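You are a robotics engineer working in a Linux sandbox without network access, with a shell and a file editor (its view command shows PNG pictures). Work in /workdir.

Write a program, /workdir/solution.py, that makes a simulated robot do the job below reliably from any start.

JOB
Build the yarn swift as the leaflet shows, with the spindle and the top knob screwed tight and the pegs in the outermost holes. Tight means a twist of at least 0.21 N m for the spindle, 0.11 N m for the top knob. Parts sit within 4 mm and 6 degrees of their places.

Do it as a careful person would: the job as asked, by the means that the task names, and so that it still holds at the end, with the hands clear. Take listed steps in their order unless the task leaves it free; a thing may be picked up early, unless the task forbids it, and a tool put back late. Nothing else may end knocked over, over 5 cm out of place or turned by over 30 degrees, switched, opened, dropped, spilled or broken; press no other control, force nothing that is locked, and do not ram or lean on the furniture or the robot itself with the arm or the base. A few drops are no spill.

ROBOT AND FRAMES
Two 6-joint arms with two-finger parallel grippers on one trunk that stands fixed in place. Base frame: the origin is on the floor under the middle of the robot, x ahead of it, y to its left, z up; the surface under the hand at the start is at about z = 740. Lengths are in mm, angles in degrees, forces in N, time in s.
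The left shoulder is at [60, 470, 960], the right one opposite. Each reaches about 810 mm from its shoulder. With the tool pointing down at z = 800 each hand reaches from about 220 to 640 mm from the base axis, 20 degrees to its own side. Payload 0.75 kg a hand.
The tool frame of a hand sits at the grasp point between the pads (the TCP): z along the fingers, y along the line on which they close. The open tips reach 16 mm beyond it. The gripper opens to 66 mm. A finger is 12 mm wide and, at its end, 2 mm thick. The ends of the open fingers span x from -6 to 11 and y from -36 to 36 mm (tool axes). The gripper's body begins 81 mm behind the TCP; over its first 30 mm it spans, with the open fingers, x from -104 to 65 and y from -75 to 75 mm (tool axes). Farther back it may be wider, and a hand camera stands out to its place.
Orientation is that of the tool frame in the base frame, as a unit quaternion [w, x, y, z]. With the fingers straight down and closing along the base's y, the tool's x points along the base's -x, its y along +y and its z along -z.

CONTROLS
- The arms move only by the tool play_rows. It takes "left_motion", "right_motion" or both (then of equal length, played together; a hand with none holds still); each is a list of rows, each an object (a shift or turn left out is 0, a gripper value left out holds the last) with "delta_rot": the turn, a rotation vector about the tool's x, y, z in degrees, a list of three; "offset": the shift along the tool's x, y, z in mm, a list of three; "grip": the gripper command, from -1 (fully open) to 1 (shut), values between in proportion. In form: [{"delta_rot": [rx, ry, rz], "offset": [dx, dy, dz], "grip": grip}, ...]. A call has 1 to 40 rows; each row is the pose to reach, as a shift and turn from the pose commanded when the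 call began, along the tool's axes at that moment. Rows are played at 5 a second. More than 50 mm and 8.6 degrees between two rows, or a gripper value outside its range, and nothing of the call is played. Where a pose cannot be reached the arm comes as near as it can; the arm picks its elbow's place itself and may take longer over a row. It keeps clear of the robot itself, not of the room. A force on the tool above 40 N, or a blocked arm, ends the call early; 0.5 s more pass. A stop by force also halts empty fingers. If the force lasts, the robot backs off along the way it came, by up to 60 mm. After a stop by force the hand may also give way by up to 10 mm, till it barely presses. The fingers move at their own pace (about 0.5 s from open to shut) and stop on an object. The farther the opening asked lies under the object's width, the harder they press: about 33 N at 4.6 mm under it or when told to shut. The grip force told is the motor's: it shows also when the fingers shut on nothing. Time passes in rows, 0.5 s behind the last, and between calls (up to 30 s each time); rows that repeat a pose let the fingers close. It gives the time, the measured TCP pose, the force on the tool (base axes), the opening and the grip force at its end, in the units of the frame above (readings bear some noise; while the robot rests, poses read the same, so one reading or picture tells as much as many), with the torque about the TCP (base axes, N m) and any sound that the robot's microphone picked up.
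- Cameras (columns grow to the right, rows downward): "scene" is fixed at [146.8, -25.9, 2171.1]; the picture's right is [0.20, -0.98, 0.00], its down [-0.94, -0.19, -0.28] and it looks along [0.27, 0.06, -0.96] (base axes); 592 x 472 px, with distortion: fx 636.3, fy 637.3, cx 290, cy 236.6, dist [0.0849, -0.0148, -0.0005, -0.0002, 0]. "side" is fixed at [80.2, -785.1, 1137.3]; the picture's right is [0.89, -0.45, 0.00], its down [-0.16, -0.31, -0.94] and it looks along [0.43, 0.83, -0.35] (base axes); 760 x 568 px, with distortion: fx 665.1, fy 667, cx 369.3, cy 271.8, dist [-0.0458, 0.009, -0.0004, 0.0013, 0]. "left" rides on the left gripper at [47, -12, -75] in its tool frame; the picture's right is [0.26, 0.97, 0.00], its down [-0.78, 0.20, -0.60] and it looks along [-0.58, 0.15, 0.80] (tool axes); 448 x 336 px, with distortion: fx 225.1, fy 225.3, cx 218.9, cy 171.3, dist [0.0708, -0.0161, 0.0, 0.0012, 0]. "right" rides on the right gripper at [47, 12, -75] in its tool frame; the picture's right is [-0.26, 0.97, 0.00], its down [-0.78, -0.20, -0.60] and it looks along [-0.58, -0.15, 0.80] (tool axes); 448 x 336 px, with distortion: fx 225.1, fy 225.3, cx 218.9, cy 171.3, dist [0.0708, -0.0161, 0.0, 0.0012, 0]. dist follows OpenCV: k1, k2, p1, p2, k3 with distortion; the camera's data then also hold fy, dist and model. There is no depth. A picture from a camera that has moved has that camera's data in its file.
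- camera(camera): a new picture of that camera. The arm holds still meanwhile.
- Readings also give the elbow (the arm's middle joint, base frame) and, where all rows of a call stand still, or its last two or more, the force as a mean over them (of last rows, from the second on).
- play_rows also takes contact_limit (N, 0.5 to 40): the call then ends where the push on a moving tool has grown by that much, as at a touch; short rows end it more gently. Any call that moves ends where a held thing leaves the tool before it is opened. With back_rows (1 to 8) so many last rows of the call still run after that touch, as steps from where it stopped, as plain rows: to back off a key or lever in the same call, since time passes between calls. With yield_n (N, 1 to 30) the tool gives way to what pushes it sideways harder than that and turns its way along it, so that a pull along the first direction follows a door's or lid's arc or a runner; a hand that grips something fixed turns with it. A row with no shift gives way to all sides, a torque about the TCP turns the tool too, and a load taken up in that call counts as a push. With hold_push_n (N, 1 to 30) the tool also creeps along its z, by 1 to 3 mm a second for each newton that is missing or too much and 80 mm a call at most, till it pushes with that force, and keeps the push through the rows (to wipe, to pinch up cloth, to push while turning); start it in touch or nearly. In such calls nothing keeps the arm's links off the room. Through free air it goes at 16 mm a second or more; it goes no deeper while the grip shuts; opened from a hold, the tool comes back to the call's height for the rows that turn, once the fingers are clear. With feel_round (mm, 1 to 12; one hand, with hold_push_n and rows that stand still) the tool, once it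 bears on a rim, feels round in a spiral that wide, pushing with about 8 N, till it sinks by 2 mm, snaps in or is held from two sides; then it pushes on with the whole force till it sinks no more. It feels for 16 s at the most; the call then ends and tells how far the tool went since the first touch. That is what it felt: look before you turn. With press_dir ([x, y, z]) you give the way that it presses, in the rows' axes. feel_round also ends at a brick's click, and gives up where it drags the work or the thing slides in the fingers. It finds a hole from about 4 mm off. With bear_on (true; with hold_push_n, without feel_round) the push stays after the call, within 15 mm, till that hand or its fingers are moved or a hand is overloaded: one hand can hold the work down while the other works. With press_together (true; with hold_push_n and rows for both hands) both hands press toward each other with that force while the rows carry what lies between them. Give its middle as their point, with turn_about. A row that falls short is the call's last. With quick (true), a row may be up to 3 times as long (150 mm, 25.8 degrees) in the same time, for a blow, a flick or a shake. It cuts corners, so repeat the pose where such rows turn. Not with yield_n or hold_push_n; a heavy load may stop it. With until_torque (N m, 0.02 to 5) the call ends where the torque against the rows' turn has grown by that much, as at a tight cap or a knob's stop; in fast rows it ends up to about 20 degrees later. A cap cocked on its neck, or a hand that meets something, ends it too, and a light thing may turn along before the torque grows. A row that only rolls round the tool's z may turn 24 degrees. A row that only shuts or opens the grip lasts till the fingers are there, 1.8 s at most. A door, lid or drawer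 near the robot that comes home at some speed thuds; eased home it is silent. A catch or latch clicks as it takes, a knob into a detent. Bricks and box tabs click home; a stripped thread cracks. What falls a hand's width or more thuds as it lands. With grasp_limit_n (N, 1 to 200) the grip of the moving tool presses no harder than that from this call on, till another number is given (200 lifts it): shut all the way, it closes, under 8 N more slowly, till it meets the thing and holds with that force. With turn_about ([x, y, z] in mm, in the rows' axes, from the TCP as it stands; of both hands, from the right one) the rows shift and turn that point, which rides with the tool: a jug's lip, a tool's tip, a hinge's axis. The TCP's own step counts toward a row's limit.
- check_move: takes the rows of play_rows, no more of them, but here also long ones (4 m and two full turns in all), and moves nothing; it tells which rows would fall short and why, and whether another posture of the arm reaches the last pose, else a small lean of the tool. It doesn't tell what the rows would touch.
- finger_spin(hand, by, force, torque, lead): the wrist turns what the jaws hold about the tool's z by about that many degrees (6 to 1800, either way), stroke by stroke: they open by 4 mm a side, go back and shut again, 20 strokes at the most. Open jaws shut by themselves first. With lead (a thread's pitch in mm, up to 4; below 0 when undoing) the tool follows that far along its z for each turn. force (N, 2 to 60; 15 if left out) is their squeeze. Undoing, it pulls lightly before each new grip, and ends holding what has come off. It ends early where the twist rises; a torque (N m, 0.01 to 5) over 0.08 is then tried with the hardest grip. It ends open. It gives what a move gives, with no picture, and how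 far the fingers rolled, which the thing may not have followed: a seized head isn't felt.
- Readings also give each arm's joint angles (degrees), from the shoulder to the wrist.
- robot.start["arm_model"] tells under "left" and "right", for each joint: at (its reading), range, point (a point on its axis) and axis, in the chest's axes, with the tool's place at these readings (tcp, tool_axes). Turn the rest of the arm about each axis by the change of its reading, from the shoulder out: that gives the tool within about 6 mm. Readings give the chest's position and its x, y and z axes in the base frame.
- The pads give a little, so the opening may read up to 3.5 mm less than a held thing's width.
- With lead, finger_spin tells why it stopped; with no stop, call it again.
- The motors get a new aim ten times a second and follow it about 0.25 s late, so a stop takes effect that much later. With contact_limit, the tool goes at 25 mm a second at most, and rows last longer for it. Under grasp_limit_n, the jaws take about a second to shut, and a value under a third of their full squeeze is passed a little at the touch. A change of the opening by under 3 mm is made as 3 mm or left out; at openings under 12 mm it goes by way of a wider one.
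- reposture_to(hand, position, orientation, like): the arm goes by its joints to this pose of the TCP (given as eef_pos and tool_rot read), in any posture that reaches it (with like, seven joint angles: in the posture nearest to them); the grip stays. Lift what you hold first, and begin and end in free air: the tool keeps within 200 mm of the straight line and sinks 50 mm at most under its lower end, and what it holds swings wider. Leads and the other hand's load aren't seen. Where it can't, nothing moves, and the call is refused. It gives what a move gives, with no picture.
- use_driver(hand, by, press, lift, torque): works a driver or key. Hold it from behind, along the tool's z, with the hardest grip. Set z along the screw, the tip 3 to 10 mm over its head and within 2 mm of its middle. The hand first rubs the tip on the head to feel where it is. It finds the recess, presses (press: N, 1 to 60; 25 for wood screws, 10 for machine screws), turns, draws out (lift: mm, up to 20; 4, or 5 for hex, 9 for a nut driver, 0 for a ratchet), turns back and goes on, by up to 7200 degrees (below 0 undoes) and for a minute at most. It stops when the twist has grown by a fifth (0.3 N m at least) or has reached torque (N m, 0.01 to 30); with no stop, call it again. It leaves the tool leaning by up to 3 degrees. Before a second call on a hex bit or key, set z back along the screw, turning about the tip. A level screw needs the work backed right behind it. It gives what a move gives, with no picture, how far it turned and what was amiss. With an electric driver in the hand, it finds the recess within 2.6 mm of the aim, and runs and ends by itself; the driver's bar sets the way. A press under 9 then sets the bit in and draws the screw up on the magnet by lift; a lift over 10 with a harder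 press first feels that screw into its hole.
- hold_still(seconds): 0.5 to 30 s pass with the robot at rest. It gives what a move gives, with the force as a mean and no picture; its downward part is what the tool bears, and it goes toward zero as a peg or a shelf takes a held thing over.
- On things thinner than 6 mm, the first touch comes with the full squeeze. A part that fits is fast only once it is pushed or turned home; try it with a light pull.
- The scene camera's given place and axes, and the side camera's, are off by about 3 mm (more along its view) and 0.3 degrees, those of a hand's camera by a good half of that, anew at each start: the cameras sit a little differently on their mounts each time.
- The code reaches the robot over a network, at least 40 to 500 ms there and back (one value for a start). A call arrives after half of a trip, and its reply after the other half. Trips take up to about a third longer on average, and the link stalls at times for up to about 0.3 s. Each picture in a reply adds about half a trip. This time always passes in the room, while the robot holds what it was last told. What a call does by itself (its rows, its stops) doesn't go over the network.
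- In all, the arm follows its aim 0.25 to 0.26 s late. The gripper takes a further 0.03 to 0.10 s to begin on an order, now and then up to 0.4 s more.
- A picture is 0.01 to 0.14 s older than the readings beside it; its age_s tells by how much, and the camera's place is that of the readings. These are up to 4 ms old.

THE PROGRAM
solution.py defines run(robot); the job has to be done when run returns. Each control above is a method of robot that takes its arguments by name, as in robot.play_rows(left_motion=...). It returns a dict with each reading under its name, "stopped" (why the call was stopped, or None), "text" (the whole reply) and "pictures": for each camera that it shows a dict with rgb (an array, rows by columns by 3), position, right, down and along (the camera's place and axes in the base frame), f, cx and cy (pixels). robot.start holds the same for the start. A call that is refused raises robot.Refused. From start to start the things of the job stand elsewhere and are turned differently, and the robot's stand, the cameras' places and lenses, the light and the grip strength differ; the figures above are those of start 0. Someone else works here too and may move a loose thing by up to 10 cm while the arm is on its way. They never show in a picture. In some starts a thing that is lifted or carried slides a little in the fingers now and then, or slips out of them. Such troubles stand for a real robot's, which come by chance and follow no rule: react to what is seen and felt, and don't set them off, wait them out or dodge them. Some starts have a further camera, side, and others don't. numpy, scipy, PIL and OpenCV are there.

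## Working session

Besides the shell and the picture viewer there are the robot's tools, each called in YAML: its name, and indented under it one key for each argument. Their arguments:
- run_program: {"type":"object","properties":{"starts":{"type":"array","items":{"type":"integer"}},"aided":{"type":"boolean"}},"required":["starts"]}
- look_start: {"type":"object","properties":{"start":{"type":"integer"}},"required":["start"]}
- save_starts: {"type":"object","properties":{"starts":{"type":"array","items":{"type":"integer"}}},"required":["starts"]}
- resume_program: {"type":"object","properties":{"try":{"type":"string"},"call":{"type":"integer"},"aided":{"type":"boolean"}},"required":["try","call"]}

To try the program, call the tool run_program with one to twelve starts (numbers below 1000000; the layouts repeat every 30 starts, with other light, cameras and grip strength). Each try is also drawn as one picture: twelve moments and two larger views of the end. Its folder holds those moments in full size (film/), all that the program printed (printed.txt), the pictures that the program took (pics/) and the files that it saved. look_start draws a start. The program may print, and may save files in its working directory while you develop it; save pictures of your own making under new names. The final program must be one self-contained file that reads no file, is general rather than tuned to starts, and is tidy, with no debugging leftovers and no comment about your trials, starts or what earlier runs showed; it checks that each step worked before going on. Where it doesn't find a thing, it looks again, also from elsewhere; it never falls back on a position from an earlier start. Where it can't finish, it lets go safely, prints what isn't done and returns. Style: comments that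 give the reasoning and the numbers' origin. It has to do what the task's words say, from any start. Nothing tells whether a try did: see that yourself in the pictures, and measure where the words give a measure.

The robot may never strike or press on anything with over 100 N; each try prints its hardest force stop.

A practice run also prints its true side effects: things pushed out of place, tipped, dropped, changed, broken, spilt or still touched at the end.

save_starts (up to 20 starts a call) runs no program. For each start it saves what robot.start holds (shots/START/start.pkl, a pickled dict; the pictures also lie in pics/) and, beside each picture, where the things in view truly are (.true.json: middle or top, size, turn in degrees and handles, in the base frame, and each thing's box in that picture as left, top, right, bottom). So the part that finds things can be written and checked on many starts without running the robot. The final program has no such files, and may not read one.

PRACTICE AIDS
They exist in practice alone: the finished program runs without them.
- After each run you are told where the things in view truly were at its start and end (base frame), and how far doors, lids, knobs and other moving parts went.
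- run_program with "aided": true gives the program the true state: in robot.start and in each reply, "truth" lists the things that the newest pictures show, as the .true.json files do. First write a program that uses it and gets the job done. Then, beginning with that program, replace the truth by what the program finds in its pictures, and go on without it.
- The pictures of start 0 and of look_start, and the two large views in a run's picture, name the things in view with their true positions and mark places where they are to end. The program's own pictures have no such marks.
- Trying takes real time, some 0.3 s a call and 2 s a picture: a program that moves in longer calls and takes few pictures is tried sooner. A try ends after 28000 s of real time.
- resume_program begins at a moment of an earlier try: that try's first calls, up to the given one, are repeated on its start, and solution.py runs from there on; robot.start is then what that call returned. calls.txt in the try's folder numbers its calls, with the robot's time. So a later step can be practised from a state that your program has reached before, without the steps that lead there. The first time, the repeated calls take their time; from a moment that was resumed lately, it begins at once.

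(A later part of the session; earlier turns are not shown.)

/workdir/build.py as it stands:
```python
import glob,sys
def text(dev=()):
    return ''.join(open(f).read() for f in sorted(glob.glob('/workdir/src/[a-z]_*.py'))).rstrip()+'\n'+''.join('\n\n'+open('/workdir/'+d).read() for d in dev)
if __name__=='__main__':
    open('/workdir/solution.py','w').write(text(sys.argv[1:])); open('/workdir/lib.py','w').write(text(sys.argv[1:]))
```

```bash
cd /workdir && cat src/b_vision*
```

```text
# ---------------------------------------------------------------- pictures

# Each material's colour over the table's colour in the same picture (which cancels light and colour cast),
# the range that shade and highlight scale it by, and its scatter as a share of its brightness.
PALETTE = [(TABLE, (1.0, 1.0, 1.0), 0.3, 1.5, 0.035),
           (DARK, (0.92, 0.48, 0.34), 0.3, 1.4, 0.06),
           (DARK, (1.15, 0.72, 0.64), 0.8, 1.25, 0.04),       # with a sheen
           (LIGHT, (1.9, 1.45, 1.3), 0.45, 1.35, 0.04),
           (WHITE, (2.05, 1.75, 2.0), 0.5, 1.3, 0.03),
           (BLACK, (0.3, 0.27, 0.28), 0.0, 2.1, 0.04),
           (BLUE, (0.42, 0.56, 1.3), 0.25, 1.5, 0.08),
           (BRASS, (1.25, 0.75, 0.28), 0.3, 1.9, 0.07)]
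RIVALS = {LIGHT: [TABLE, DARK]}        # sheen on dark wood looks like light wood in shade
STRAY = 0.002                          # the likelihood of a colour that fits no material
TABLE_GREEN = np.array([118.0, 142.0, 118.0])


def is_green(colours):
    red, green, blue = np.moveaxis(colours.astype(np.float32), -1, 0)
    return (green > 1.06 * red) & (green > 1.02 * blue) & (green > 60) & (blue > 0.65 * green)


def table_colour(rgb):
    """The colour of the well-lit part of the green table."""
    colours = cv2.blur(rgb, (5, 5))[::3, ::3]
    colours = colours[is_green(colours)]
    if len(colours) < 100:
        return TABLE_GREEN
    return np.median(colours[colours[:, 1] >= np.percentile(colours[:, 1], 40)], 0)


def classify(rgb):
    """For each material, how likely it is to give each pixel's colour."""
    table, colour = table_colour(rgb), cv2.GaussianBlur(rgb.astype(np.float32), (0, 0), 0.6)
    likely = np.zeros((ROBOT + 1,) + rgb.shape[:2], np.float32)
    for material, ratio, dimmest, brightest, scatter in PALETTE:
        typical = (table * ratio).astype(np.float32)
        # Where red is burnt out, the blue channel still tells the shade.
        shade = np.where(colour[..., 0] > 248, colour[..., 2] / typical[2], colour @ typical / (typical @ typical))
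        shade = np.clip(shade, dimmest, brightest)
        miss = colour - np.minimum(shade[..., None] * typical, 255)
        spread = 2.5 + scatter * shade * norm(typical)
        likely[material] += (1 + (miss * miss).sum(-1) / spread ** 2 / 4) ** -3 / (20 * scatter) ** 2
    likely[ROBOT] = likely[BLACK]
    # Steel mirrors its surroundings: it is whatever has no colour of its own and is lighter than a deep shadow.
    likely[STEEL] = (likely[WHITE] + likely[BLACK] + STRAY) * np.clip(colour.sum(-1) / table.sum() * 5 - 2, 0, 1)
    return likely


def sample(image, pixels):
    pixels = pixels.astype(np.float32)
    return cv2.remap(image, pixels[..., 0], pixels[..., 1], cv2.INTER_LINEAR, borderMode=cv2.BORDER_REPLICATE)


def unlike(rows, references):
    """For rows of colours, how clearly each differs from the mean of its row's references (0 to 1)."""
    mean = references.mean(1, keepdims=True)
    return np.clip((np.linalg.norm(rows - mean, axis=2) / (np.linalg.norm(mean, axis=2) + 10) - 0.08) / 0.22, 0, 1)


def camera_pose(picture):
    u, _, v = np.linalg.svd(np.array([picture["right"], picture["down"], picture["along"]], float).T)
    return pose(picture["position"], u @ v)


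class View:
    """A picture, its lens, and the frame of the camera that took it."""

    def __init__(self, picture, camera):
        self.camera, self.rgb = camera, np.ascontiguousarray(picture["rgb"])
        self.focal = np.array([picture["f"], picture.get("fy", picture["f"])])
        self.centre = np.array([picture["cx"], picture["cy"]])
        self.dist = np.array(picture.get("dist", np.zeros(5)), float)
        self.size = np.array(self.rgb.shape[1::-1])
        self.colour = self.rgb.astype(np.float32)
        self.grey, self.likely = self.colour.mean(2), classify(self.rgb)

    def chance(self, materials, rivals):
        """For each pixel, the chance that it shows one of the materials rather than a rival or something stray."""
        own = self.likely[list(materials)].sum(0)
        return own / (own + self.likely[list(rivals)].sum(0) + STRAY)

    def pixel(self, points):
        """Pixels of points given in the camera's frame."""
        x, y = np.moveaxis(points[..., :2] / np.maximum(points[..., 2:], 1e-3), -1, 0)
        k1, k2, p1, p2, k3 = self.dist
        r2 = np.minimum(x * x + y * y, 2.2)        # the lens polynomial holds only inside the picture
        gain = 1 + r2 * (k1 + r2 * (k2 + r2 * k3))
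        return np.stack([x * gain + 2 * p1 * x * y + p2 * (r2 + 2 * x * x),
                         y * gain + 2 * p2 * x * y + p1 * (r2 + 2 * y * y)], -1) * self.focal + self.centre

    def project(self, points):
        return self.pixel(apply(inverse(self.camera.pose), points))

    def shows(self, pixels):
        return ((pixels > 3) & (pixels < self.size - 4)).all(-1)

    def mask(self, items):
        """The pixels that posed solids cover."""
        image, to_camera = np.zeros(self.rgb.shape[:2], np.uint8), inverse(self.camera.pose)
        share = np.linspace(0, 1, 12)[:, None, None]
        for solid, T in items:
            corners = apply(to_camera @ T, solid.corners)
            points = (corners[solid.edges[:, 0]] * share + corners[solid.edges[:, 1]] * (1 - share)).reshape(-1, 3)
            points = points[points[:, 2] > 5]
            if len(points) > 2:
                cv2.fillConvexPoly(image, cv2.convexHull(np.round(self.pixel(points)).astype(np.int32)), 1)
        return image


def first_hits(items, rays):
    """For rays from the camera, the index of the first solid that each meets, or -1."""
    depth, hit, directions = np.full(len(rays), np.inf), np.full(len(rays), -1), unit(rays)
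    for i, (solid, T) in enumerate(items):
        mid = apply(T, solid.mid)
        near = mid @ mid - solid.radius ** 2
        k = np.nonzero(directions @ mid > math.sqrt(near))[0] if near > 0 else np.arange(len(rays))
        if len(k):
            normals = solid.normals @ T[:3, :3].T
            slope = rays[k] @ normals.T
            reach = (normals @ T[:3, 3] - solid.offsets) / np.where(np.abs(slope) < 1e-12, 1e-12, slope)
            enter = np.where(slope <= -1e-12, reach, 0).max(1)
            met = (enter < np.where(slope > -1e-12, reach, np.inf).min(1)) & (enter < depth[k])
            depth[k[met]], hit[k[met]] = enter[met], i
    return hit


class Outline:
    """Points 4 px apart on the visible edges at which a thing meets another material or its top meets its side."""

    def __init__(self, view, things, screens):
        camera = view.camera.pose
        to_camera = inverse(camera)
        items = [(s, to_camera @ T) for thing in things for s, T in thing.items()]
        owners = np.array([i for i, thing in enumerate(things) for _ in thing.solids])
        pieces = []
        for i, (solid, T) in enumerate(items):
            if solid.traced:
                faces = solid.edges[:, 2:]
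                facing = (solid.normals @ inverse(T)[:3, 3] + solid.offsets > 0)[faces]
                rise = (solid.normals @ (camera @ T)[2, :3])[faces]
                top, sharp = (rise > 0.7) & facing, (solid.normals[faces].prod(1).sum(1) < 0.5)
                crease = facing.all(1) & top.any(1) & sharp & (solid.material in (DARK, LIGHT, WHITE, BLUE, BRASS))
                k = crease | (facing[:, 0] != facing[:, 1])
                corners = apply(T, solid.corners)
                # A point on the inner side of each edge: the solid's middle, or for a crease that of its top.
                top_normal = solid.normals[faces[np.arange(len(faces)), top.argmax(1)]]
                mid = solid.corners.mean(0) - crease[:, None] * top_normal * (
                    (solid.corners.mean(0) - solid.corners[solid.edges[:, 0]]) * top_normal).sum(1)[:, None]
                pieces.append((corners[solid.edges[k, 0]], corners[solid.edges[k, 1]], np.full(k.sum(), i),
                               apply(T, mid[k]), crease[k], ~top.any(1)[k], rise[k].min(1) < -0.7))
        items += [(s, to_camera @ T) for s, T in screens]
        pieces = list(map(np.concatenate, zip(*pieces)))
        ahead = np.maximum(pieces[0][:, 2], pieces[1][:, 2]) > 16
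        a, b, source, mid, crease, flank, bottom = (piece[ahead] for piece in pieces)
        for end, other in ((a, b), (b, a)):            # cut the edges off 15 mm before the lens
            k = end[:, 2] < 15
            end[k] += (other[k] - end[k]) * ((15 - end[k, 2]) / (other[k, 2] - end[k, 2]))[:, None]
        length = np.linalg.norm(a[:, :2] / a[:, 2:] - b[:, :2] / b[:, 2:], axis=1) * view.focal[0] / 4
        count = np.where(length > 0.08, np.ceil(length), 0).astype(int)
        edge = np.repeat(np.arange(len(count)), count)
        along = (np.arange(len(edge)) - np.repeat(np.cumsum(count) - count, count) + 0.5) / count[edge]
        along = along * a[edge, 2] / (along * a[edge, 2] + (1 - along) * b[edge, 2])
        points = a[edge] + (b[edge] - a[edge]) * along[:, None]
        k = view.shows(view.pixel(points))
        points, edge = points[k], edge[k]
        # Rays just inside and outside the edge tell whether it can be seen, and against what.
        outward = unit(np.cross(a[edge], b[edge]))
        outward *= -np.sign((outward * mid[edge]).sum(1))[:, None] * points[:, 2:] / view.focal[0]
        rays = np.vstack([points + px * outward for px in (-0.7, 1.0, 2.5)])
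        hits = first_hits(items, rays / rays[:, 2:]).reshape(3, -1)
        materials = np.array([s.material for s, _ in items] + [TABLE])
        inner, outer = materials[source[edge]], materials[hits[1]]
        k = ((hits[0] == source[edge]) & (outer == materials[hits[2]]) & (outer != ROBOT)
             & np.where(crease[edge], hits[2] == source[edge], inner != outer) & ~((inner == ROBOT) & (outer == BLACK)))
        points, edge, outward, self.inner, self.outer = points[k], edge[k], outward[k], inner[k], outer[k]
        self.pixels = view.pixel(points)
        normals = unit(view.pixel(points + 0.01 * unit(b[edge] - a[edge])) - self.pixels) @ [[0, -1], [1, 0]]
        self.normals = normals * np.sign((normals * (view.pixel(points + outward) - self.pixels)).sum(1))[:, None]
        gain = np.stack([((view.pixel(points + 0.01 * axis) - self.pixels) * self.normals).sum(1) * 100
                         for axis in np.eye(3)], 1) @ camera[:3, :3].T
        # How far each point moves across its edge, in px, for a twist about the base frame's origin.
        places = apply(camera, points)
        self.lever = np.c_[gain, np.radians(np.cross(places, gain))]
        self.owner, self.flank, self.crease = owners[source[edge]], flank[edge], crease[edge]
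        self.ripple = np.array([s.ripple for s, _ in items])[source[edge]] * view.focal[0] / points[:, 2]
        # Contact shadows blur the edges that lie on the table.
        self.share = (length / np.maximum(count, 1))[edge] * np.where(bottom[edge] & (places[:, 2] < TABLE_Z + 3), 0.3, 1)
        # Light may leave a crease faint; steel mirrors the table, and black and brass each other. It is no
        # surprise if these are missed.
        mirrored = (self.inner == STEEL) | (self.outer == STEEL) | ((self.inner == BLACK) & (self.outer == BRASS))
        self.sure = np.where(self.crease, 0.5, np.where(mirrored, 0.3, 1))

    def inside(self, view, pixels):
        """For a row of pixels at each point, the chance that they show the material on the edge's inner side."""
        chance = np.zeros(pixels.shape[:2], np.float32)
        for material, rival, flank in set(zip(self.inner, self.outer, self.flank)):
            k = (self.inner == material) & (self.outer == rival) & (self.flank == flank)
            # A side in shade loses its colour; so does a polished face that glares.
            shades = {DARK, BLACK} if flank and rival not in (DARK, BLACK, HOLE) and material != BLACK else set()
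            if (material == BRASS and rival in (TABLE, DARK, BLUE)) or (material, rival, flank) == (DARK, TABLE, False):
                shades |= {LIGHT, WHITE}
            rivals = [TABLE if rival in (material, HOLE) else rival]
            chance[k] = sample(view.chance({material} | shades, rivals), pixels[k])
            if material == BLACK:          # a deep shadow is nearly black too, but less so
                grey = sample(view.grey, pixels[k])
                chance[k] *= np.clip((0.87 - grey / (np.percentile(grey, 80, axis=1)[:, None] + 1)) / 0.3, 0, 1)
        return chance

    def best_shift(self, view, chosen, reach):
        """The shift in the picture that lays the chosen points best on their edges, and its score."""
        steps = np.arange(-reach, reach + 1, 2.0)
        shifts = np.stack(np.meshgrid(steps, steps), -1).reshape(-1, 2)
        inner, outer = (self.inside(view, (self.pixels + px * self.normals)[:, None] + shifts) for px in (-2.5, 2.5))
        score = (self.share * chosen) @ (inner * (1 - outer))
        score /= 1 + 0.3 * (shifts ** 2).sum(1) / reach ** 2
        return shifts[score.argmax()], score.max()

    def measure(self, view, reach):
        """How far outward, within `reach` px, the picture has each edge, and how clear it is (0 to 1)."""
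        steps = np.arange(-reach - 3, reach + 3.01, 0.5)
        pixels = self.pixels[:, None] + self.normals[:, None] * steps[None, :, None]
        along = 0.8 * (self.normals @ [[0, -1], [1, 0]])[:, None]
        colour = (sample(view.colour, pixels + along) + sample(view.colour, pixels - along)) / 2
        chance, n, rows = self.inside(view, pixels), len(steps) - 12, np.arange(len(pixels))
        # A hole may show anything that is not its rim; a face ends at a crease or a hole where its colour does.
        holes, before_holes = self.inner == HOLE, self.outer == HOLE
        chance[holes] = unlike(colour[holes], colour[holes, -4:])
        chance[before_holes] *= 1 - unlike(colour[before_holes], colour[before_holes, :4])
        chance[self.crease] *= 1 - unlike(colour[self.crease], colour[self.crease, 2 * reach - 4:2 * reach])
        inner, outer = (sum(chance[:, first + i:first + i + n] for i in range(5)) / 5 for first in (0, 8))
        # Where shade leaves the material in doubt, it counts that the inner side is far likelier than the outer.
        match, steps = np.maximum(inner * (1 - outer), (inner - outer) / (inner + outer + 0.25)), steps[6:6 + n]
        slope = np.linalg.norm(colour[:, 7:7 + n] - colour[:, 5:5 + n], axis=2)
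        best = (match * np.sqrt(slope) / (1 + (steps / reach) ** 2)).argmax(1)
        # The middle of the colour's change, 2 px to either side, places the edge to a fraction of a pixel.
        profile = np.stack([colour[rows, best + i] for i in range(2, 11)], 1)
        change = profile[:, -1] - profile[:, 0]
        rise = np.maximum((np.diff(profile, axis=1) * change[:, None]).sum(2), 0) ** 2
        offset = steps[best] + rise @ (np.arange(8) * 0.5 - 1.75) / (rise.sum(1) + 1e-9)
        contrast = np.linalg.norm(change, axis=1)
        return offset, np.clip((match[rows, best] - 0.15) / 0.4, 0, 1) * np.clip((contrast - 6) / 20, 0, 1)


class Plan:
    """A picture redrawn as a plan of a part of the table, to search it for shapes."""

    def __init__(self, view, low, high, screens, cell):
        self.view, self.cell = view, cell
        xs, ys = (np.arange(a, b, cell) for a, b in zip(low, high))
        self.cells = np.stack(np.meshgrid(xs, ys, indexing="ij"), -1)
        self.open = 1 - cv2.dilate(view.mask(screens), np.ones((3, 3))).astype(np.float32)

    def layer(self, image, height):
        """The image as it falls on a level plane, and which of its cells are in view."""
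        points = np.dstack([self.cells, np.full(self.cells.shape[:2], TABLE_Z + height)])
        pixels = self.view.project(points)
        seen = (sample(self.open, pixels) * self.view.shows(pixels)).astype(np.float32)
        return sample(image, pixels) * seen, seen

    def patches(self, image, least, bridge=1):
        """Outlines of the patches, of `least` mm^2 or more, where an image is over a half; gaps of `bridge` cells close."""
        mask = (self.layer(image.astype(np.float32), 0)[0] > 0.5).astype(np.uint8)
        mask = cv2.morphologyEx(mask, cv2.MORPH_CLOSE, np.ones((bridge, bridge)))
        mask = cv2.morphologyEx(mask, cv2.MORPH_OPEN, np.ones((bridge + 2, bridge + 2)))
        return [self.cells[line[:, 0, 1], line[:, 0, 0]].astype(np.float32)
                for line in cv2.findContours(mask, cv2.RETR_EXTERNAL, cv2.CHAIN_APPROX_SIMPLE)[0]
                if cv2.contourArea(line) * self.cell ** 2 >= least]

    def search(self, solids, rest, period, count):
        """The best poses, with scores up to 1, for solids that lie on the table in the attitude `rest`."""
        solids = [s for s in solids if s.traced and s.material != HOLE]
        corners = [apply(rest, s.corners) for s in solids]
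        extent = max(np.linalg.norm(c[:, :2], axis=1).max() for c in corners)
        half = int((extent + 16) / self.cell) + 2
        height = 0.75 * max(c[:, 2].max() for c in corners)
        materials = {s.material for s in solids}
        layers = {m: self.layer(self.view.chance([m], RIVALS.get(m, [TABLE])), height)[0] for m in materials}
        table, seen = self.layer(self.view.chance([TABLE], [BLACK]), height)
        best, best_yaw = np.zeros(seen.shape), np.zeros(seen.shape)
        discs = [cv2.getStructuringElement(cv2.MORPH_ELLIPSE, (2 * round(r / self.cell) + 1,) * 2) for r in (5, 14)]

        def means(kernel, *images):
            # Hidden cells count as a weak vote against, so that a half hidden part still scores.
            sums = [cv2.filter2D(image, -1, kernel, borderType=cv2.BORDER_CONSTANT) for image in (seen, *images)]
            return [total / (0.8 * sums[0] + 0.2 * kernel.sum()) for total in sums[1:]]

        # The step in yaw moves the shape's ends by 10 mm.
        for yaw in np.linspace(0, period, int(math.radians(period) * extent / 10) + 1, endpoint=False):
            masks = {m: np.zeros((2 * half + 1,) * 2, np.float32) for m in materials}
            for solid, points in zip(solids, corners):
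                cells = apply(spin(yaw), points)[:, 1::-1] / self.cell + half
                cv2.fillConvexPoly(masks[solid.material], cv2.convexHull(np.round(cells * 16).astype(np.int32)), 1, 8, 4)
            near, far = (cv2.dilate(sum(masks.values()), disc) > 0 for disc in discs)
            around, *spilt = means((far & ~near).astype(np.float32), table, *layers.values())
            contrasts = [np.maximum(means(masks[m], layers[m])[0] - outside, 0) for m, outside in zip(layers, spilt)]
            score = np.prod(contrasts, 0) ** (1 / len(contrasts)) * np.clip(around / 0.4, 0, 1)
            best_yaw[score > best] = yaw
            best = np.maximum(best, score)
        found = []
        for _ in range(count):
            i, j = np.unravel_index(best.argmax(), best.shape)
            found.append((best[i, j], pose([*self.cells[i, j], TABLE_Z]) @ spin(best_yaw[i, j]) @ rest))
            best[np.linalg.norm(self.cells - self.cells[i, j], axis=2) < max(22, extent / 2)] = 0
        return found
```

```bash
cd /workdir && cat src/a_geometry.py src/c_world.py
```

```text
import collections
import contextlib
import functools
import itertools
import math

import cv2
import numpy as np
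from scipy.spatial import ConvexHull
from scipy.spatial.transform import Rotation

# Lengths are in mm, angles in degrees, poses are 4 x 4 matrices in the base frame.

# ---------------------------------------------------------------- geometry

UP = np.array([0.0, 0.0, 1.0])
inverse = np.linalg.inv


def rot(vector):
    return cv2.Rodrigues(np.radians(np.asarray(vector, float)))[0]


def rotvec(matrix):
    return np.degrees(Rotation.from_matrix(matrix).as_rotvec())


def pose(place=(0, 0, 0), axes=np.eye(3)):
    result = np.eye(4)
    result[:3, :3], result[:3, 3] = axes, place
    return result


def spin(angle):
    return pose(axes=rot([0, 0, angle]))


def apply(T, points):
    return np.asarray(points, float) @ T[:3, :3].T + T[:3, 3]


def raised(T, height):
    return pose(UP * height) @ T


def nudge(T, step, about):
    """T shifted by step[:3] and turned by the rotation vector step[3:] about a point."""
    turn = rot(step[3:])
    return pose(about + step[:3] - turn @ about, turn) @ T


def unit(v):
    return v / np.linalg.norm(v, axis=-1, keepdims=True)


def norm(v):
    return float(np.linalg.norm(v))


def first(option):
    return option[0]


def apart(A, B):
    return norm(A[:3, 3] - B[:3, 3]), norm(rotvec(A[:3, :3].T @ B[:3, :3]))


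def between(A, B, share):
    return pose(A[:3, 3] + share * (B[:3, 3] - A[:3, 3]), A[:3, :3] @ rot(share * rotvec(A[:3, :3].T @ B[:3, :3])))


def heading(v):
    return math.degrees(math.atan2(v[1], v[0]))


def bearing(angle):
    return rot([0, 0, angle])[:, 0]


def wrap(angle, period=360):
    return (angle + period / 2) % period - period / 2


def tilt(T):
    return math.degrees(math.acos(np.clip(T[2, 2], -1, 1)))


TABLE, DARK, LIGHT, WHITE, BLACK, BLUE, BRASS, STEEL, HOLE, ROBOT = range(10)


class Solid:
    """A convex body of one material. One that is not `traced` only hides and obstructs."""
    ripple = 0.0                       # how far its true outline waves in and out

    def __init__(self, corners, material, traced=True):
        corners = np.array(corners, float)
        self.corners = corners[ConvexHull(corners).vertices]
        self.material, self.traced = material, traced
        hull = ConvexHull(self.corners)
        planes, face = np.unique(np.round(hull.equations, 5) + 0.0, axis=0, return_inverse=True)
        face = face.ravel()
        self.normals, self.offsets = planes[:, :3], planes[:, 3]
        # Each edge: its two corners and the two faces that meet in it.
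        self.edges = np.array([(tri[k - 1], tri[k - 2], face[i], face[near[k]])
                               for i, (tri, near) in enumerate(zip(hull.simplices, hull.neighbors))
                               for k in range(3) if face[i] < face[near[k]]])
        self.mid = (self.corners.min(0) + self.corners.max(0)) / 2
        self.radius = np.linalg.norm(self.corners - self.mid, axis=1).max()


def box(xs, ys, zs, material, traced=True):
    return Solid(list(itertools.product(xs, ys, zs)), material, traced)


def lathe(profile, material, x=0, traced=True):
    """A turned body about z, from (diameter, height) pairs."""
    angles = np.arange(24) * np.pi / 12
    return Solid([(x + d / 2 * math.cos(a), d / 2 * math.sin(a), z) for d, z in profile for a in angles],
                 material, traced)


def cylinder(diameter, z0, z1, material, x=0, traced=True):
    return lathe([(diameter, z0), (diameter, z1)], material, x, traced)


def hole(diameter, z, x=0):
    return cylinder(diameter, z - 0.02, z + 0.02, HOLE, x)


def lap_bar(length, width, height, material, notch_up, peg_holes=()):
    """A bar with a half-lap notch, 1.6 mm wider than the bar, and a 9 mm hole in its middle."""
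    ys, notch = (-width / 2, width / 2), width / 2 + 0.8
    zs = (0, height / 2) if notch_up else (height / 2, height)
    return ([box((-length / 2, -notch), ys, (0, height), material),
             box((notch, length / 2), ys, (0, height), material),
             box((-notch, notch), ys, zs, material), hole(9, zs[1])]
            + [hole(12.5, height, side * x) for x in peg_holes for side in (-1, 1)])


# The kit, measured in close hand-camera pictures. A part's origin is the middle of its underside.
PEG_HOLES = (115, 148, 181)
BLOCK_PEGS = (-72, -24, 24, 72)      # where the pegs stand along their block, 8 mm above the table
SHAPES = {
    "base bar": lap_bar(250, 44, 24, DARK, True),
    "foot bar": lap_bar(250, 44, 24, LIGHT, False),
    "dark arm": lap_bar(400, 34, 18, DARK, True, PEG_HOLES),
    "light arm": lap_bar(400, 34, 18, LIGHT, False, PEG_HOLES),
    "spindle": [lathe([(5.5, 0), (7.7, 3), (7.7, 18.6)], STEEL), cylinder(29.8, 18.6, 40.6, BRASS),
                lathe([(7.7, 40.6), (7.7, 103), (5, 106)], STEEL)],
    "spacer": [cylinder(26, 0, 20, BLACK), hole(10, 20)],
    "washer": [cylinder(32, 0, 8, WHITE), hole(10, 8)],
    "knob": [cylinder(16, 0, 12, BRASS), cylinder(29.2, 12, 24, BLACK)],
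    "peg": [cylinder(12, 0, 96, LIGHT), lathe([(12, 96), (19, 103.5), (19, 115), (14, 118)], LIGHT)],
    "peg block": [box((-95, 95), (-28, 28), (0, 30), BLUE)] + [hole(13.5, 30, x) for x in BLOCK_PEGS],
    "spindle block": [box((-35, 35), (-35, 35), (0, 28), BLUE), hole(10, 28)],
}
SHAPES["knob"][1].ripple = SHAPES["spindle"][1].ripple = 0.5       # their grips are fluted
BARS = ("base bar", "foot bar", "dark arm", "light arm")
TABLE_Z = 740.0
ROD_TOP = 111                        # of the screwed-in spindle, over the table
# The section (x, z) of a leaflet on its stand, with 12 mm to spare; it leans back from its lower edge.
LEAFLET = ((-12, 0), (205, 0), (205, 277), (182, 277))


def finger_shape(side):
    """One finger, its pad in the plane y = 0, as triangulated in the hand camera's pictures."""
    blade = ([(x, side * y, 16) for x in (-1.4, 8.3) for y in (0, 2.2)]
             + [(x, side * y, -42) for x in (-20, 20.3) for y in (5.2, 26)])
    knuckle = [(22 + 9.2 * math.cos(a), side * y, -55 + 9.2 * math.sin(a))
               for a in np.radians(np.arange(0, 360, 45)) for y in (5.5, 23)]
    root = [(x, side * y, z) for x, z in ((-21, -42), (20, -42), (-28, -81), (20, -81)) for y in (5.5, 26)]
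    return [Solid(blade, ROBOT), Solid(knuckle, ROBOT, False), Solid(root, ROBOT, False)]


FINGERS = {side: finger_shape(side) for side in (-1, 1)}
# The gripper's body within the spans that its data give: the finger rails, the mount on the -x side,
# the hand camera on the +x side and the wrist.
HAND_BODY = [box((-38, 38), (-75, 75), (-125, -81), ROBOT, False),
             box((-104, -30), (-30, 30), (-160, -90), ROBOT, False),
             box((30, 65), (-26, 26), (-115, -70), ROBOT, False),
             box((-45, 45), (-45, 45), (-235, -120), ROBOT, False)]
ARM_LINK = box((-35, 35), (-35, 35), (-30, 335), ROBOT, False)
# The robot's deck overhangs the table's near edge; each shoulder stands on a turret.
DECK = [box((-350, 181), (-610, 610), (780, 835), ROBOT, False)] + [
    box((-15, 135), (y - 75, y + 75), (835, 990), ROBOT, False) for y in (-470, 470)]


class Bodies:
    """Posed solids, for clearance checks."""

    def __init__(self, items):
        items = [(s, T) for s, T in items if s.material != HOLE]
        self.corners = [apply(T, s.corners) for s, T in items]
        self.normals = [s.normals @ T[:3, :3].T for s, T in items]
        self.offsets = [s.offsets - n @ T[:3, 3] for (s, T), n in zip(items, self.normals)]
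        self.low = np.array([c.min(0) for c in self.corners]).reshape(-1, 3)
        self.high = np.array([c.max(0) for c in self.corners]).reshape(-1, 3)

    def gap(self, other, limit):
        """A lower bound, by separating faces, of the distance between two sets; `limit` at the most."""
        apart = np.maximum(self.low[:, None] - other.high, other.low - self.high[:, None]).max(2)
        for i, j in zip(*np.nonzero(apart < limit)):
            limit = min(limit, max(apart[i, j],
                                   (other.corners[j] @ self.normals[i].T + self.offsets[i]).min(0).max(),
                                   (self.corners[i] @ other.normals[j].T + other.offsets[j]).min(0).max()))
        return limit


# ---------------------------------------------------------------- what is known

class Belief:
    """One Kalman filter over every uncertain pose: parts, cameras and the arms' own errors."""

    def __init__(self):
        self.cov, self.frames = np.zeros((0, 0)), []

    def enter(self, frame, sigma):
        n = len(self.cov)
        self.cov = np.pad(self.cov, (0, len(sigma)))
        frame.belief, frame.slot = self, slice(n, n + len(sigma))
        self.frames.append(frame)
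        frame.forget(sigma)

    def fit(self, view, things, screens, reaches, sought=(), search=0):
        """Lay the things' outlines on the picture's edges and update all frames by what that takes.

        The `sought` things are first looked for up to `search` px away. Each thing learns how much of
        its outline should show (`expected`), how much of that was found within 1.3 px (`seen`), and
        whether it is a bar whose crosswise edges are missing (`blank`), as they are where it has slid along itself.
        """
        # Blur and shade bias a thing's edges all alike: in this picture it may seem 0.3 px shifted or swollen.
        n, m = len(self.cov), len(self.cov) + 3 * len(things)
        prior = np.eye(m) / 0.3 ** 2
        prior[:n, :n] = np.linalg.inv(self.cov + 1e-8 * np.eye(n))
        total, trusted = np.zeros(m), np.ones(len(things))
        for thing in things:
            thing.seen, thing.expected, thing.blank = 0.0, 0.0, False
        for reach in ([None] if search else []) + list(reaches):
            outline = Outline(view, things, screens)
            if not len(outline.owner):
                return
            if reach is None:
                weight = np.array([thing in sought for thing in things])[outline.owner]
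                offset = outline.normals @ outline.best_shift(view, weight, search)[0]
            else:
                offset, weight = outline.measure(view, reach)
            rows, camera = np.zeros((len(offset), m)), view.camera.twists()
            for i in set(outline.owner):
                k = outline.owner == i
                rows[k, :n] = outline.lever[k] @ (things[i].twists() - camera)
                rows[k, n + 3 * i:n + 3 * i + 3] = np.c_[outline.normals[k], outline.inner[k] != HOLE]
            # Neighbouring points err alike, so each counts as if good to 1 px; strays are weighted down.
            weight, step = weight * outline.share, np.zeros(m)
            for scale in (1.0, 0.5, 0.3, 0.2):
                miss = offset - rows @ step
                w = weight * trusted[outline.owner] / (1 + (miss / (max(0.6, scale * (reach or 100)) + outline.ripple)) ** 2) ** 2
                information = prior + rows.T @ (rows * w[:, None])
                step = np.linalg.solve(information, rows.T @ (w * offset) - prior @ total)
            total[:n] += step[:n]
            for frame in self.frames:
                frame.correct(step[frame.slot])
            close = weight * (np.abs(offset - rows @ step) < 1.3 + outline.ripple)
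            due = close + (outline.share - close) * outline.sure
            for i, thing in enumerate(things):
                k = outline.owner == i
                across = k & (np.abs(unit(outline.lever[:, :3]) @ thing.pose[:3, 0]) > 0.2)
                thing.seen, thing.expected = close[k].sum(), due[k].sum()
                thing.blank = thing.kind in BARS and close[across].sum() < 0.3 * (due[across].sum() - 3)
                if reach and reach <= 5 and thing.support < 0.25:
                    trusted[i] = 0         # it is not where it was thought to be and must not pull the rest
        cov = np.linalg.inv(information)[:n, :n]
        self.cov = (cov + cov.T) / 2

    def save(self):
        return self.cov.copy(), [(frame, frame.parent, frame.state.copy(), frame.known) for frame in self.frames]

    def restore(self, saved):
        self.cov = saved[0].copy()
        for frame, parent, state, known in saved[1]:
            frame.parent, frame.state, frame.known = parent, state.copy(), known


class Frame:
    """A pose relative to a parent frame; its errors are shifts and turns along the parent's axes."""
    mid, known = np.zeros(3), False

    def __init__(self, belief, parent, state, sigma):
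        self.parent, self.state = parent, state
        belief.enter(self, sigma)

    @property
    def pose(self):
        return self.parent.pose @ self.state if self.parent else self.state

    @property
    def place(self):
        return self.pose[:3, 3]

    @property
    def centre(self):
        return apply(self.pose, self.mid)

    def forget(self, sigma):
        self.belief.cov[self.slot] = self.belief.cov[:, self.slot] = 0
        self.doubt(sigma)

    def doubt(self, sigma):
        self.belief.cov[self.slot, self.slot] += np.diag(np.square(sigma))

    def loosen(self, step, about):
        """More doubt about one motion: a shift and a turn about a point, along the parent's axes."""
        step = np.r_[step[:3] + np.cross(np.radians(step[3:]), apply(self.state, self.mid) - about), step[3:]]
        self.belief.cov[self.slot, self.slot] += np.outer(step, step)

    def attach(self, parent, world_pose, sigma):
        self.parent, self.state = parent, inverse(parent.pose) @ world_pose if parent else world_pose
        self.forget(sigma)

    def correct(self, step):
        self.state = nudge(self.state, step, apply(self.state, self.mid))

    def twists(self):
        """The twist about the base frame's origin that each error in the filter gives this frame."""
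        result = self.parent.twists() if self.parent else np.zeros((6, len(self.belief.cov)))
        axes = self.parent.pose[:3, :3].T if self.parent else np.eye(3)
        result[:, self.slot] = np.hstack([shifts(axes), turns(axes, self.centre)])
        return result


def shifts(axes):
    return np.vstack([np.transpose(axes), np.zeros((3, len(axes)))])


def turns(axes, points):
    return np.vstack([np.radians(np.cross(points, axes)).T, np.transpose(axes)])


class Thing(Frame):
    def __init__(self, belief, kind, solids=None):
        super().__init__(belief, None, np.eye(4), np.zeros(6))
        self.kind, self.solids = kind, solids or SHAPES[kind]
        corners = np.vstack([s.corners for s in self.solids])
        self.mid = (corners.min(0) + corners.max(0)) / 2
        self.reach = np.linalg.norm(corners - self.mid, axis=1).max()
        self.seen, self.expected, self.blank = 0.0, 0.0, False
        self.seat, self.seated, self.tight, self.touched = None, False, False, False
        self.missed_at = []                # where a close look did not show it

    @property
    def support(self):
        return self.seen / (self.expected + 1e-9)

    @property
    def root(self):
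        return self.parent.root if isinstance(self.parent, Thing) else self

    def items(self, at=None):
        T = self.pose if at is None else at
        return [(solid, T) for solid in self.solids]

    def lay(self, world_pose, doubt):
        """It rests on the table, its place good to `doubt` mm; on its side it may also tip a little."""
        tip = 0.02 if abs(world_pose[2, 2]) > 0.9 else 1.5
        self.attach(None, world_pose, [doubt, doubt, 0.05 + tip / 3, tip, tip, min(math.degrees(doubt / self.reach), 10)])
        self.known = True
```

```bash
cd /workdir && cat t23.py t22.py dev_log.py; ls snaps | head; ls snaps/033_start56 | head -60
```

```text
"""Regression over snapshots: outcome of explain by caller and kind."""
import replay,lib,numpy as np,sys,glob,collections,os,pickle
from multiprocessing import Pool
lib.SHOW=lambda *a:None
def one(f):
    logs=[]; lib.LOG=lambda *a: logs.append(a)
    job,view,groups,guesses,a,k=replay.snap(f)
    before=[g[0].state.copy() for g in groups]
    r=job.explain(view,groups,guesses,*a,**k)
    first=logs[0][1]
    return f,r,[(x[0],x[1],x[2],x[3]) for x in first],len(logs),[lib.apart(b,g[0].state) for b,g in zip(before,groups)]
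if __name__=='__main__':
    files=sorted(sum((glob.glob('snaps/'+p) for p in sys.argv[1:]),[]))
    with Pool(2) as p: res=p.map(one,files,4)
    by=collections.defaultdict(list)
    for f,r,first,n,d in res:
        for x in first: by[(os.path.basename(f).split('_')[1],x[0])].append((x[1]/max(8,x[2]),f.split('start')[1].split('/')[0]+':'+os.path.basename(f)[:4].lstrip('0')+('B' if x[3] and x[0] in lib.BARS else '')))
    for key,v in sorted(by.items()):
        v.sort(); print('%-6s %-9s n%3d med %.2f  low:'%(*key,len(v),v[len(v)//2][0]),' '.join('%.2f@%s'%x for x in v[:5] if x[0]<.62), ' '.join(x[1] for x in v if x[1][-1]=='B' and x[0]>=.62))
    print('failed',' '.join(f.split('start')[1].split('/')[0]+':'+os.path.basename(f)[:4].lstrip('0') for f,r,*_ in res if not r))
"""t22.py half scale cols RUN:call[:where] ... : zoom on a snapshot after its explain. where: tip | mid"""
import replay,lib,numpy as np,mont,sys,glob
replay.fresh(); ims=[];lab=[]
lib.SHOW=lambda *a:None
half,scale,cols=map(int,sys.argv[1:4])
for spec in sys.argv[4:]:
    run,call,*w=spec.split(':'); run=run if '_' in run else '032_'+run
    f=sorted(glob.glob('snaps/%s_start%s/%04d_*'%(*run.split('_'),int(call))))[0]
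    job,view,groups,guesses,a,k=replay.snap(f)
    t=groups[0][0] if len(groups[0])==1 else groups[-1][0]
    t=next((x.held for x in job.arms if x.held),t)
    if not job.explain(view,groups,guesses,*a,**k):
        job.belief.fit(view,list(dict.fromkeys(job.shown(view)+sum(groups,[]))),job.screens(view),(7,5,3,3),groups[0],(a or [k.get('search',0)])[0])
    ims.append(replay.zoom(view,job.shown(view),job.screens(view),view.project(t.place if w==['tip'] else t.centre),half,scale)); lab.append('%s %s %.0f/%.0f'%(spec,t.kind,t.seen,t.expected))
mont.mont(ims,cols,'v/a.png',1,lab)
import pickle as _pickle, os as _os, time as _time, traceback as _tb
np.set_printoptions(precision=2, suppress=True, linewidth=220)
_DEV = {"n": 0, "clock": 0, "dir": ".", "calls": 0}


def LOG(*a):
    with open(_DEV["dir"] + "/log.txt", "a") as f:
        print("[%d %.0f]" % (_DEV["calls"], _DEV["clock"]), *[round(x, 2) if isinstance(x, float) else x for x in a], file=f)


def SHOW(view, things, screens, scale=1.4):
    im = ((view.rgb[..., ::-1] / 255.) ** .75 * 255).astype(np.uint8)
    im = cv2.resize(im, None, fx=scale, fy=scale, interpolation=cv2.INTER_CUBIC)
    if things:
        o = Outline(view, things, screens)
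        if len(o.owner):
            e, w = o.measure(view, 3)
            for p, r, w in zip(o.pixels, e, w):
                cv2.circle(im, tuple(np.round(((p + .5) * scale - .5) * 16).astype(int)), 12,
                           (0, 255, 0) if abs(r) < 1.3 and w > .3 else (0, 0, 255) if w > .3 else (255, 0, 255), -1, cv2.LINE_AA, 4)
    cv2.imwrite(_DEV["dir"] + "/fit%03d_%d.jpg" % (_DEV["calls"], _DEV["n"]), im)
    _DEV["n"] += 1


class Recorder:
    def __init__(self, robot):
        self._r, self.start, self.Refused = robot, robot.start, robot.Refused
        self._f = open("calls.pkl", "wb")
        _pickle.dump(robot.start, self._f)

    def __getattr__(self, name):
        def f(**kw):
            r = getattr(self._r, name)(**kw)
            _DEV["calls"] += 1
            _DEV["n"] = 0
            _DEV["clock"] = r.get("clock", _DEV["clock"])
            _pickle.dump((name, kw, r), self._f)
            self._f.flush()
            if r.get("stopped"):
                LOG("STOPPED", name, r["stopped"])
            return r
        return f


def SAVE(c, name):
    r, c.robot = c.robot, None
    _pickle.dump(_flat(c), open(_DEV["dir"] + "/state_%s.pkl" % name, "wb"))
    c.robot = r
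    LOG("SAVED", name, "after call", _DEV["calls"])


def _flat(c):
    import io

    class P(_pickle.Pickler):
        def persistent_id(self, o):
            if isinstance(o, type) and globals().get(o.__name__) is o:
                return o.__name__

        def reducer_override(self, o):
            if isinstance(o, Grip):
                return Grip, tuple(o)
            if not isinstance(o, type) and globals().get(type(o).__name__) is type(o) and type(o).__name__ != "Rotation":
                return object.__new__, (type(o),), o.__dict__
            return NotImplemented
    f = io.BytesIO()
    P(f).dump((_DEV["calls"], c.__dict__))
    return f.getvalue()


def LOAD(robot, path, cls):
    import io

    class U(_pickle.Unpickler):
        def persistent_load(self, name):
            return globals()[name]
    c = object.__new__(cls)
    _DEV["calls"], d = U(io.BytesIO(_pickle.load(open(path, "rb")))).load()
    c.__dict__.update(d)
    c.robot = robot
    return c


_run = run


def run(robot):
    t = _time.process_time()
    try:
        _run(robot if type(robot).__name__ == "Replay" else Recorder(robot))
    except Exception:
        LOG(_tb.format_exc())
        print(_tb.format_exc()[-600:])
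    LOG("cpu", _time.process_time() - t)
031_start0
031_start13
031_start14
031_start19
031_start3
031_start7
032_start0
032_start13
032_start14
032_start19
0024_tell_apart_knob_1.pkl
0024_tell_apart_spacer_0.pkl
0026_sight_knob_2.pkl
0028_sight_knob_3.pkl
0032_clasp_knob_4.pkl
0034_check_load_knob_5.pkl
0036_check_load_knob_6.pkl
0042_sight_knob_7.pkl
0044_sight_basebar_8.pkl
0046_sight_basebar_9.pkl
0052_clasp_basebar_10.pkl
0054_check_load_basebar_11.pkl
0056_check_load_basebar_12.pkl
0064_sight_basebar_13.pkl
0068_sight_footbar_14.pkl
0070_sight_footbar_15.pkl
0075_clasp_footbar_16.pkl
0077_check_load_footbar_17.pkl
0079_check_load_basebar+footbar_18.pkl
0081_check_load_basebar+footbar_19.pkl
0098_watch_basebar+footbar_20.pkl
0102_sight_spindle_21.pkl
0104_sight_spindle_22.pkl
0107_clasp_spindle_23.pkl
0109_check_load_spindle_24.pkl
0112_check_load_basebar+spindle_25.pkl
0114_check_load_basebar+spindle_26.pkl
0123_watch_basebar+spindle_27.pkl
0127_watch_basebar+spindle_28.pkl
0129_watch_basebar+spindle_29.pkl
0140_watch_basebar+spindle_30.pkl
0148_watch_basebar+spindle_31.pkl
0156_watch_basebar+spindle_32.pkl
0164_watch_basebar+spindle_33.pkl
0176_watch_basebar+spindle_34.pkl
0185_watch_basebar+spindle_35.pkl
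0198_watch_basebar+spindle_36.pkl
0203_sight_spacer_37.pkl
0205_sight_spacer_38.pkl
0209_clasp_spacer_39.pkl
0211_check_load_spacer_40.pkl
0213_check_load_basebar+spacer_41.pkl
0215_check_load_basebar+spacer_42.pkl
0225_watch_basebar+spacer_43.pkl
0232_watch_basebar+spacer_44.pkl
0236_sight_washer_45.pkl
0238_sight_washer_46.pkl
0244_clasp_washer_47.pkl
0246_check_load_washer_48.pkl
0248_check_load_basebar+washer_49.pkl
0250_check_load_basebar+washer_50.pkl
0264_watch_basebar+washer_51.pkl
0268_sight_lightarm_52.pkl
0270_sight_lightarm_53.pkl
0273_clasp_lightarm_54.pkl
0275_check_load_lightarm_55.pkl
0277_check_load_lightarm_56.pkl
0282_sight_lightarm_57.pkl
0285_sight_darkarm_58.pkl
0287_sight_darkarm_59.pkl
```

```bash
cd /workdir && export OMP_NUM_THREADS=1 OPENBLAS_NUM_THREADS=1 && python3 build.py dev_log.py && time python3 t23.py '03*/*spindle*.pkl' '03*/*knob*.pkl'
```

```text
check  base bar  n 48 med 0.92  low:  
check  dark arm  n 25 med 0.89  low:  
check  knob      n 53 med 0.97  low:  
check  spindle   n 82 med 0.87  low: 0.31@9:149 0.48@56:109 0.51@9:139 0.55@7:122 
clasp  knob      n 14 med 0.88  low:  
clasp  spindle   n 18 med 0.73  low: 0.27@56:107 0.51@32:187 0.53@39:134 0.53@5:158 0.55@9:137 
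feel   spindle   n  1 med 0.70  low:  
sight  knob      n 56 med 0.93  low: 0.00@40:28 0.07@0:458 0.38@0:462 0.38@0:469 0.40@0:476 
sight  spindle   n 77 med 0.78  low: 0.05@0:107 0.22@52:117 0.22@52:166 0.22@52:138 0.25@52:159 
tell   knob      n 14 med 0.88  low: 0.00@30:24 0.57@13:24 
watch  base bar  n183 med 0.91  low: 0.15@32:293 14:181B 0:181B 0:248B 0:162B 14:117B 14:159B 14:151B
watch  dark arm  n100 med 0.89  low: 0.05@40:556B 0.08@14:433B 0.08@9:570B 0.10@7:485B 0.11@39:587B 
watch  knob      n100 med 0.98  low: 0.44@7:485 
watch  spindle   n183 med 0.73  low: 0.41@13:175 0.52@40:161 0.53@7:215 0.54@30:167 0.56@0:229 
failed 0:458 0:462 0:469 0:476 0:107 9:149 30:24 40:28 52:110 52:117 52:124 52:131 52:138 52:145 52:152 52:159 52:166 56:107
real	0m59.126s
user	1m53.765s
sys	0m1.321s
```

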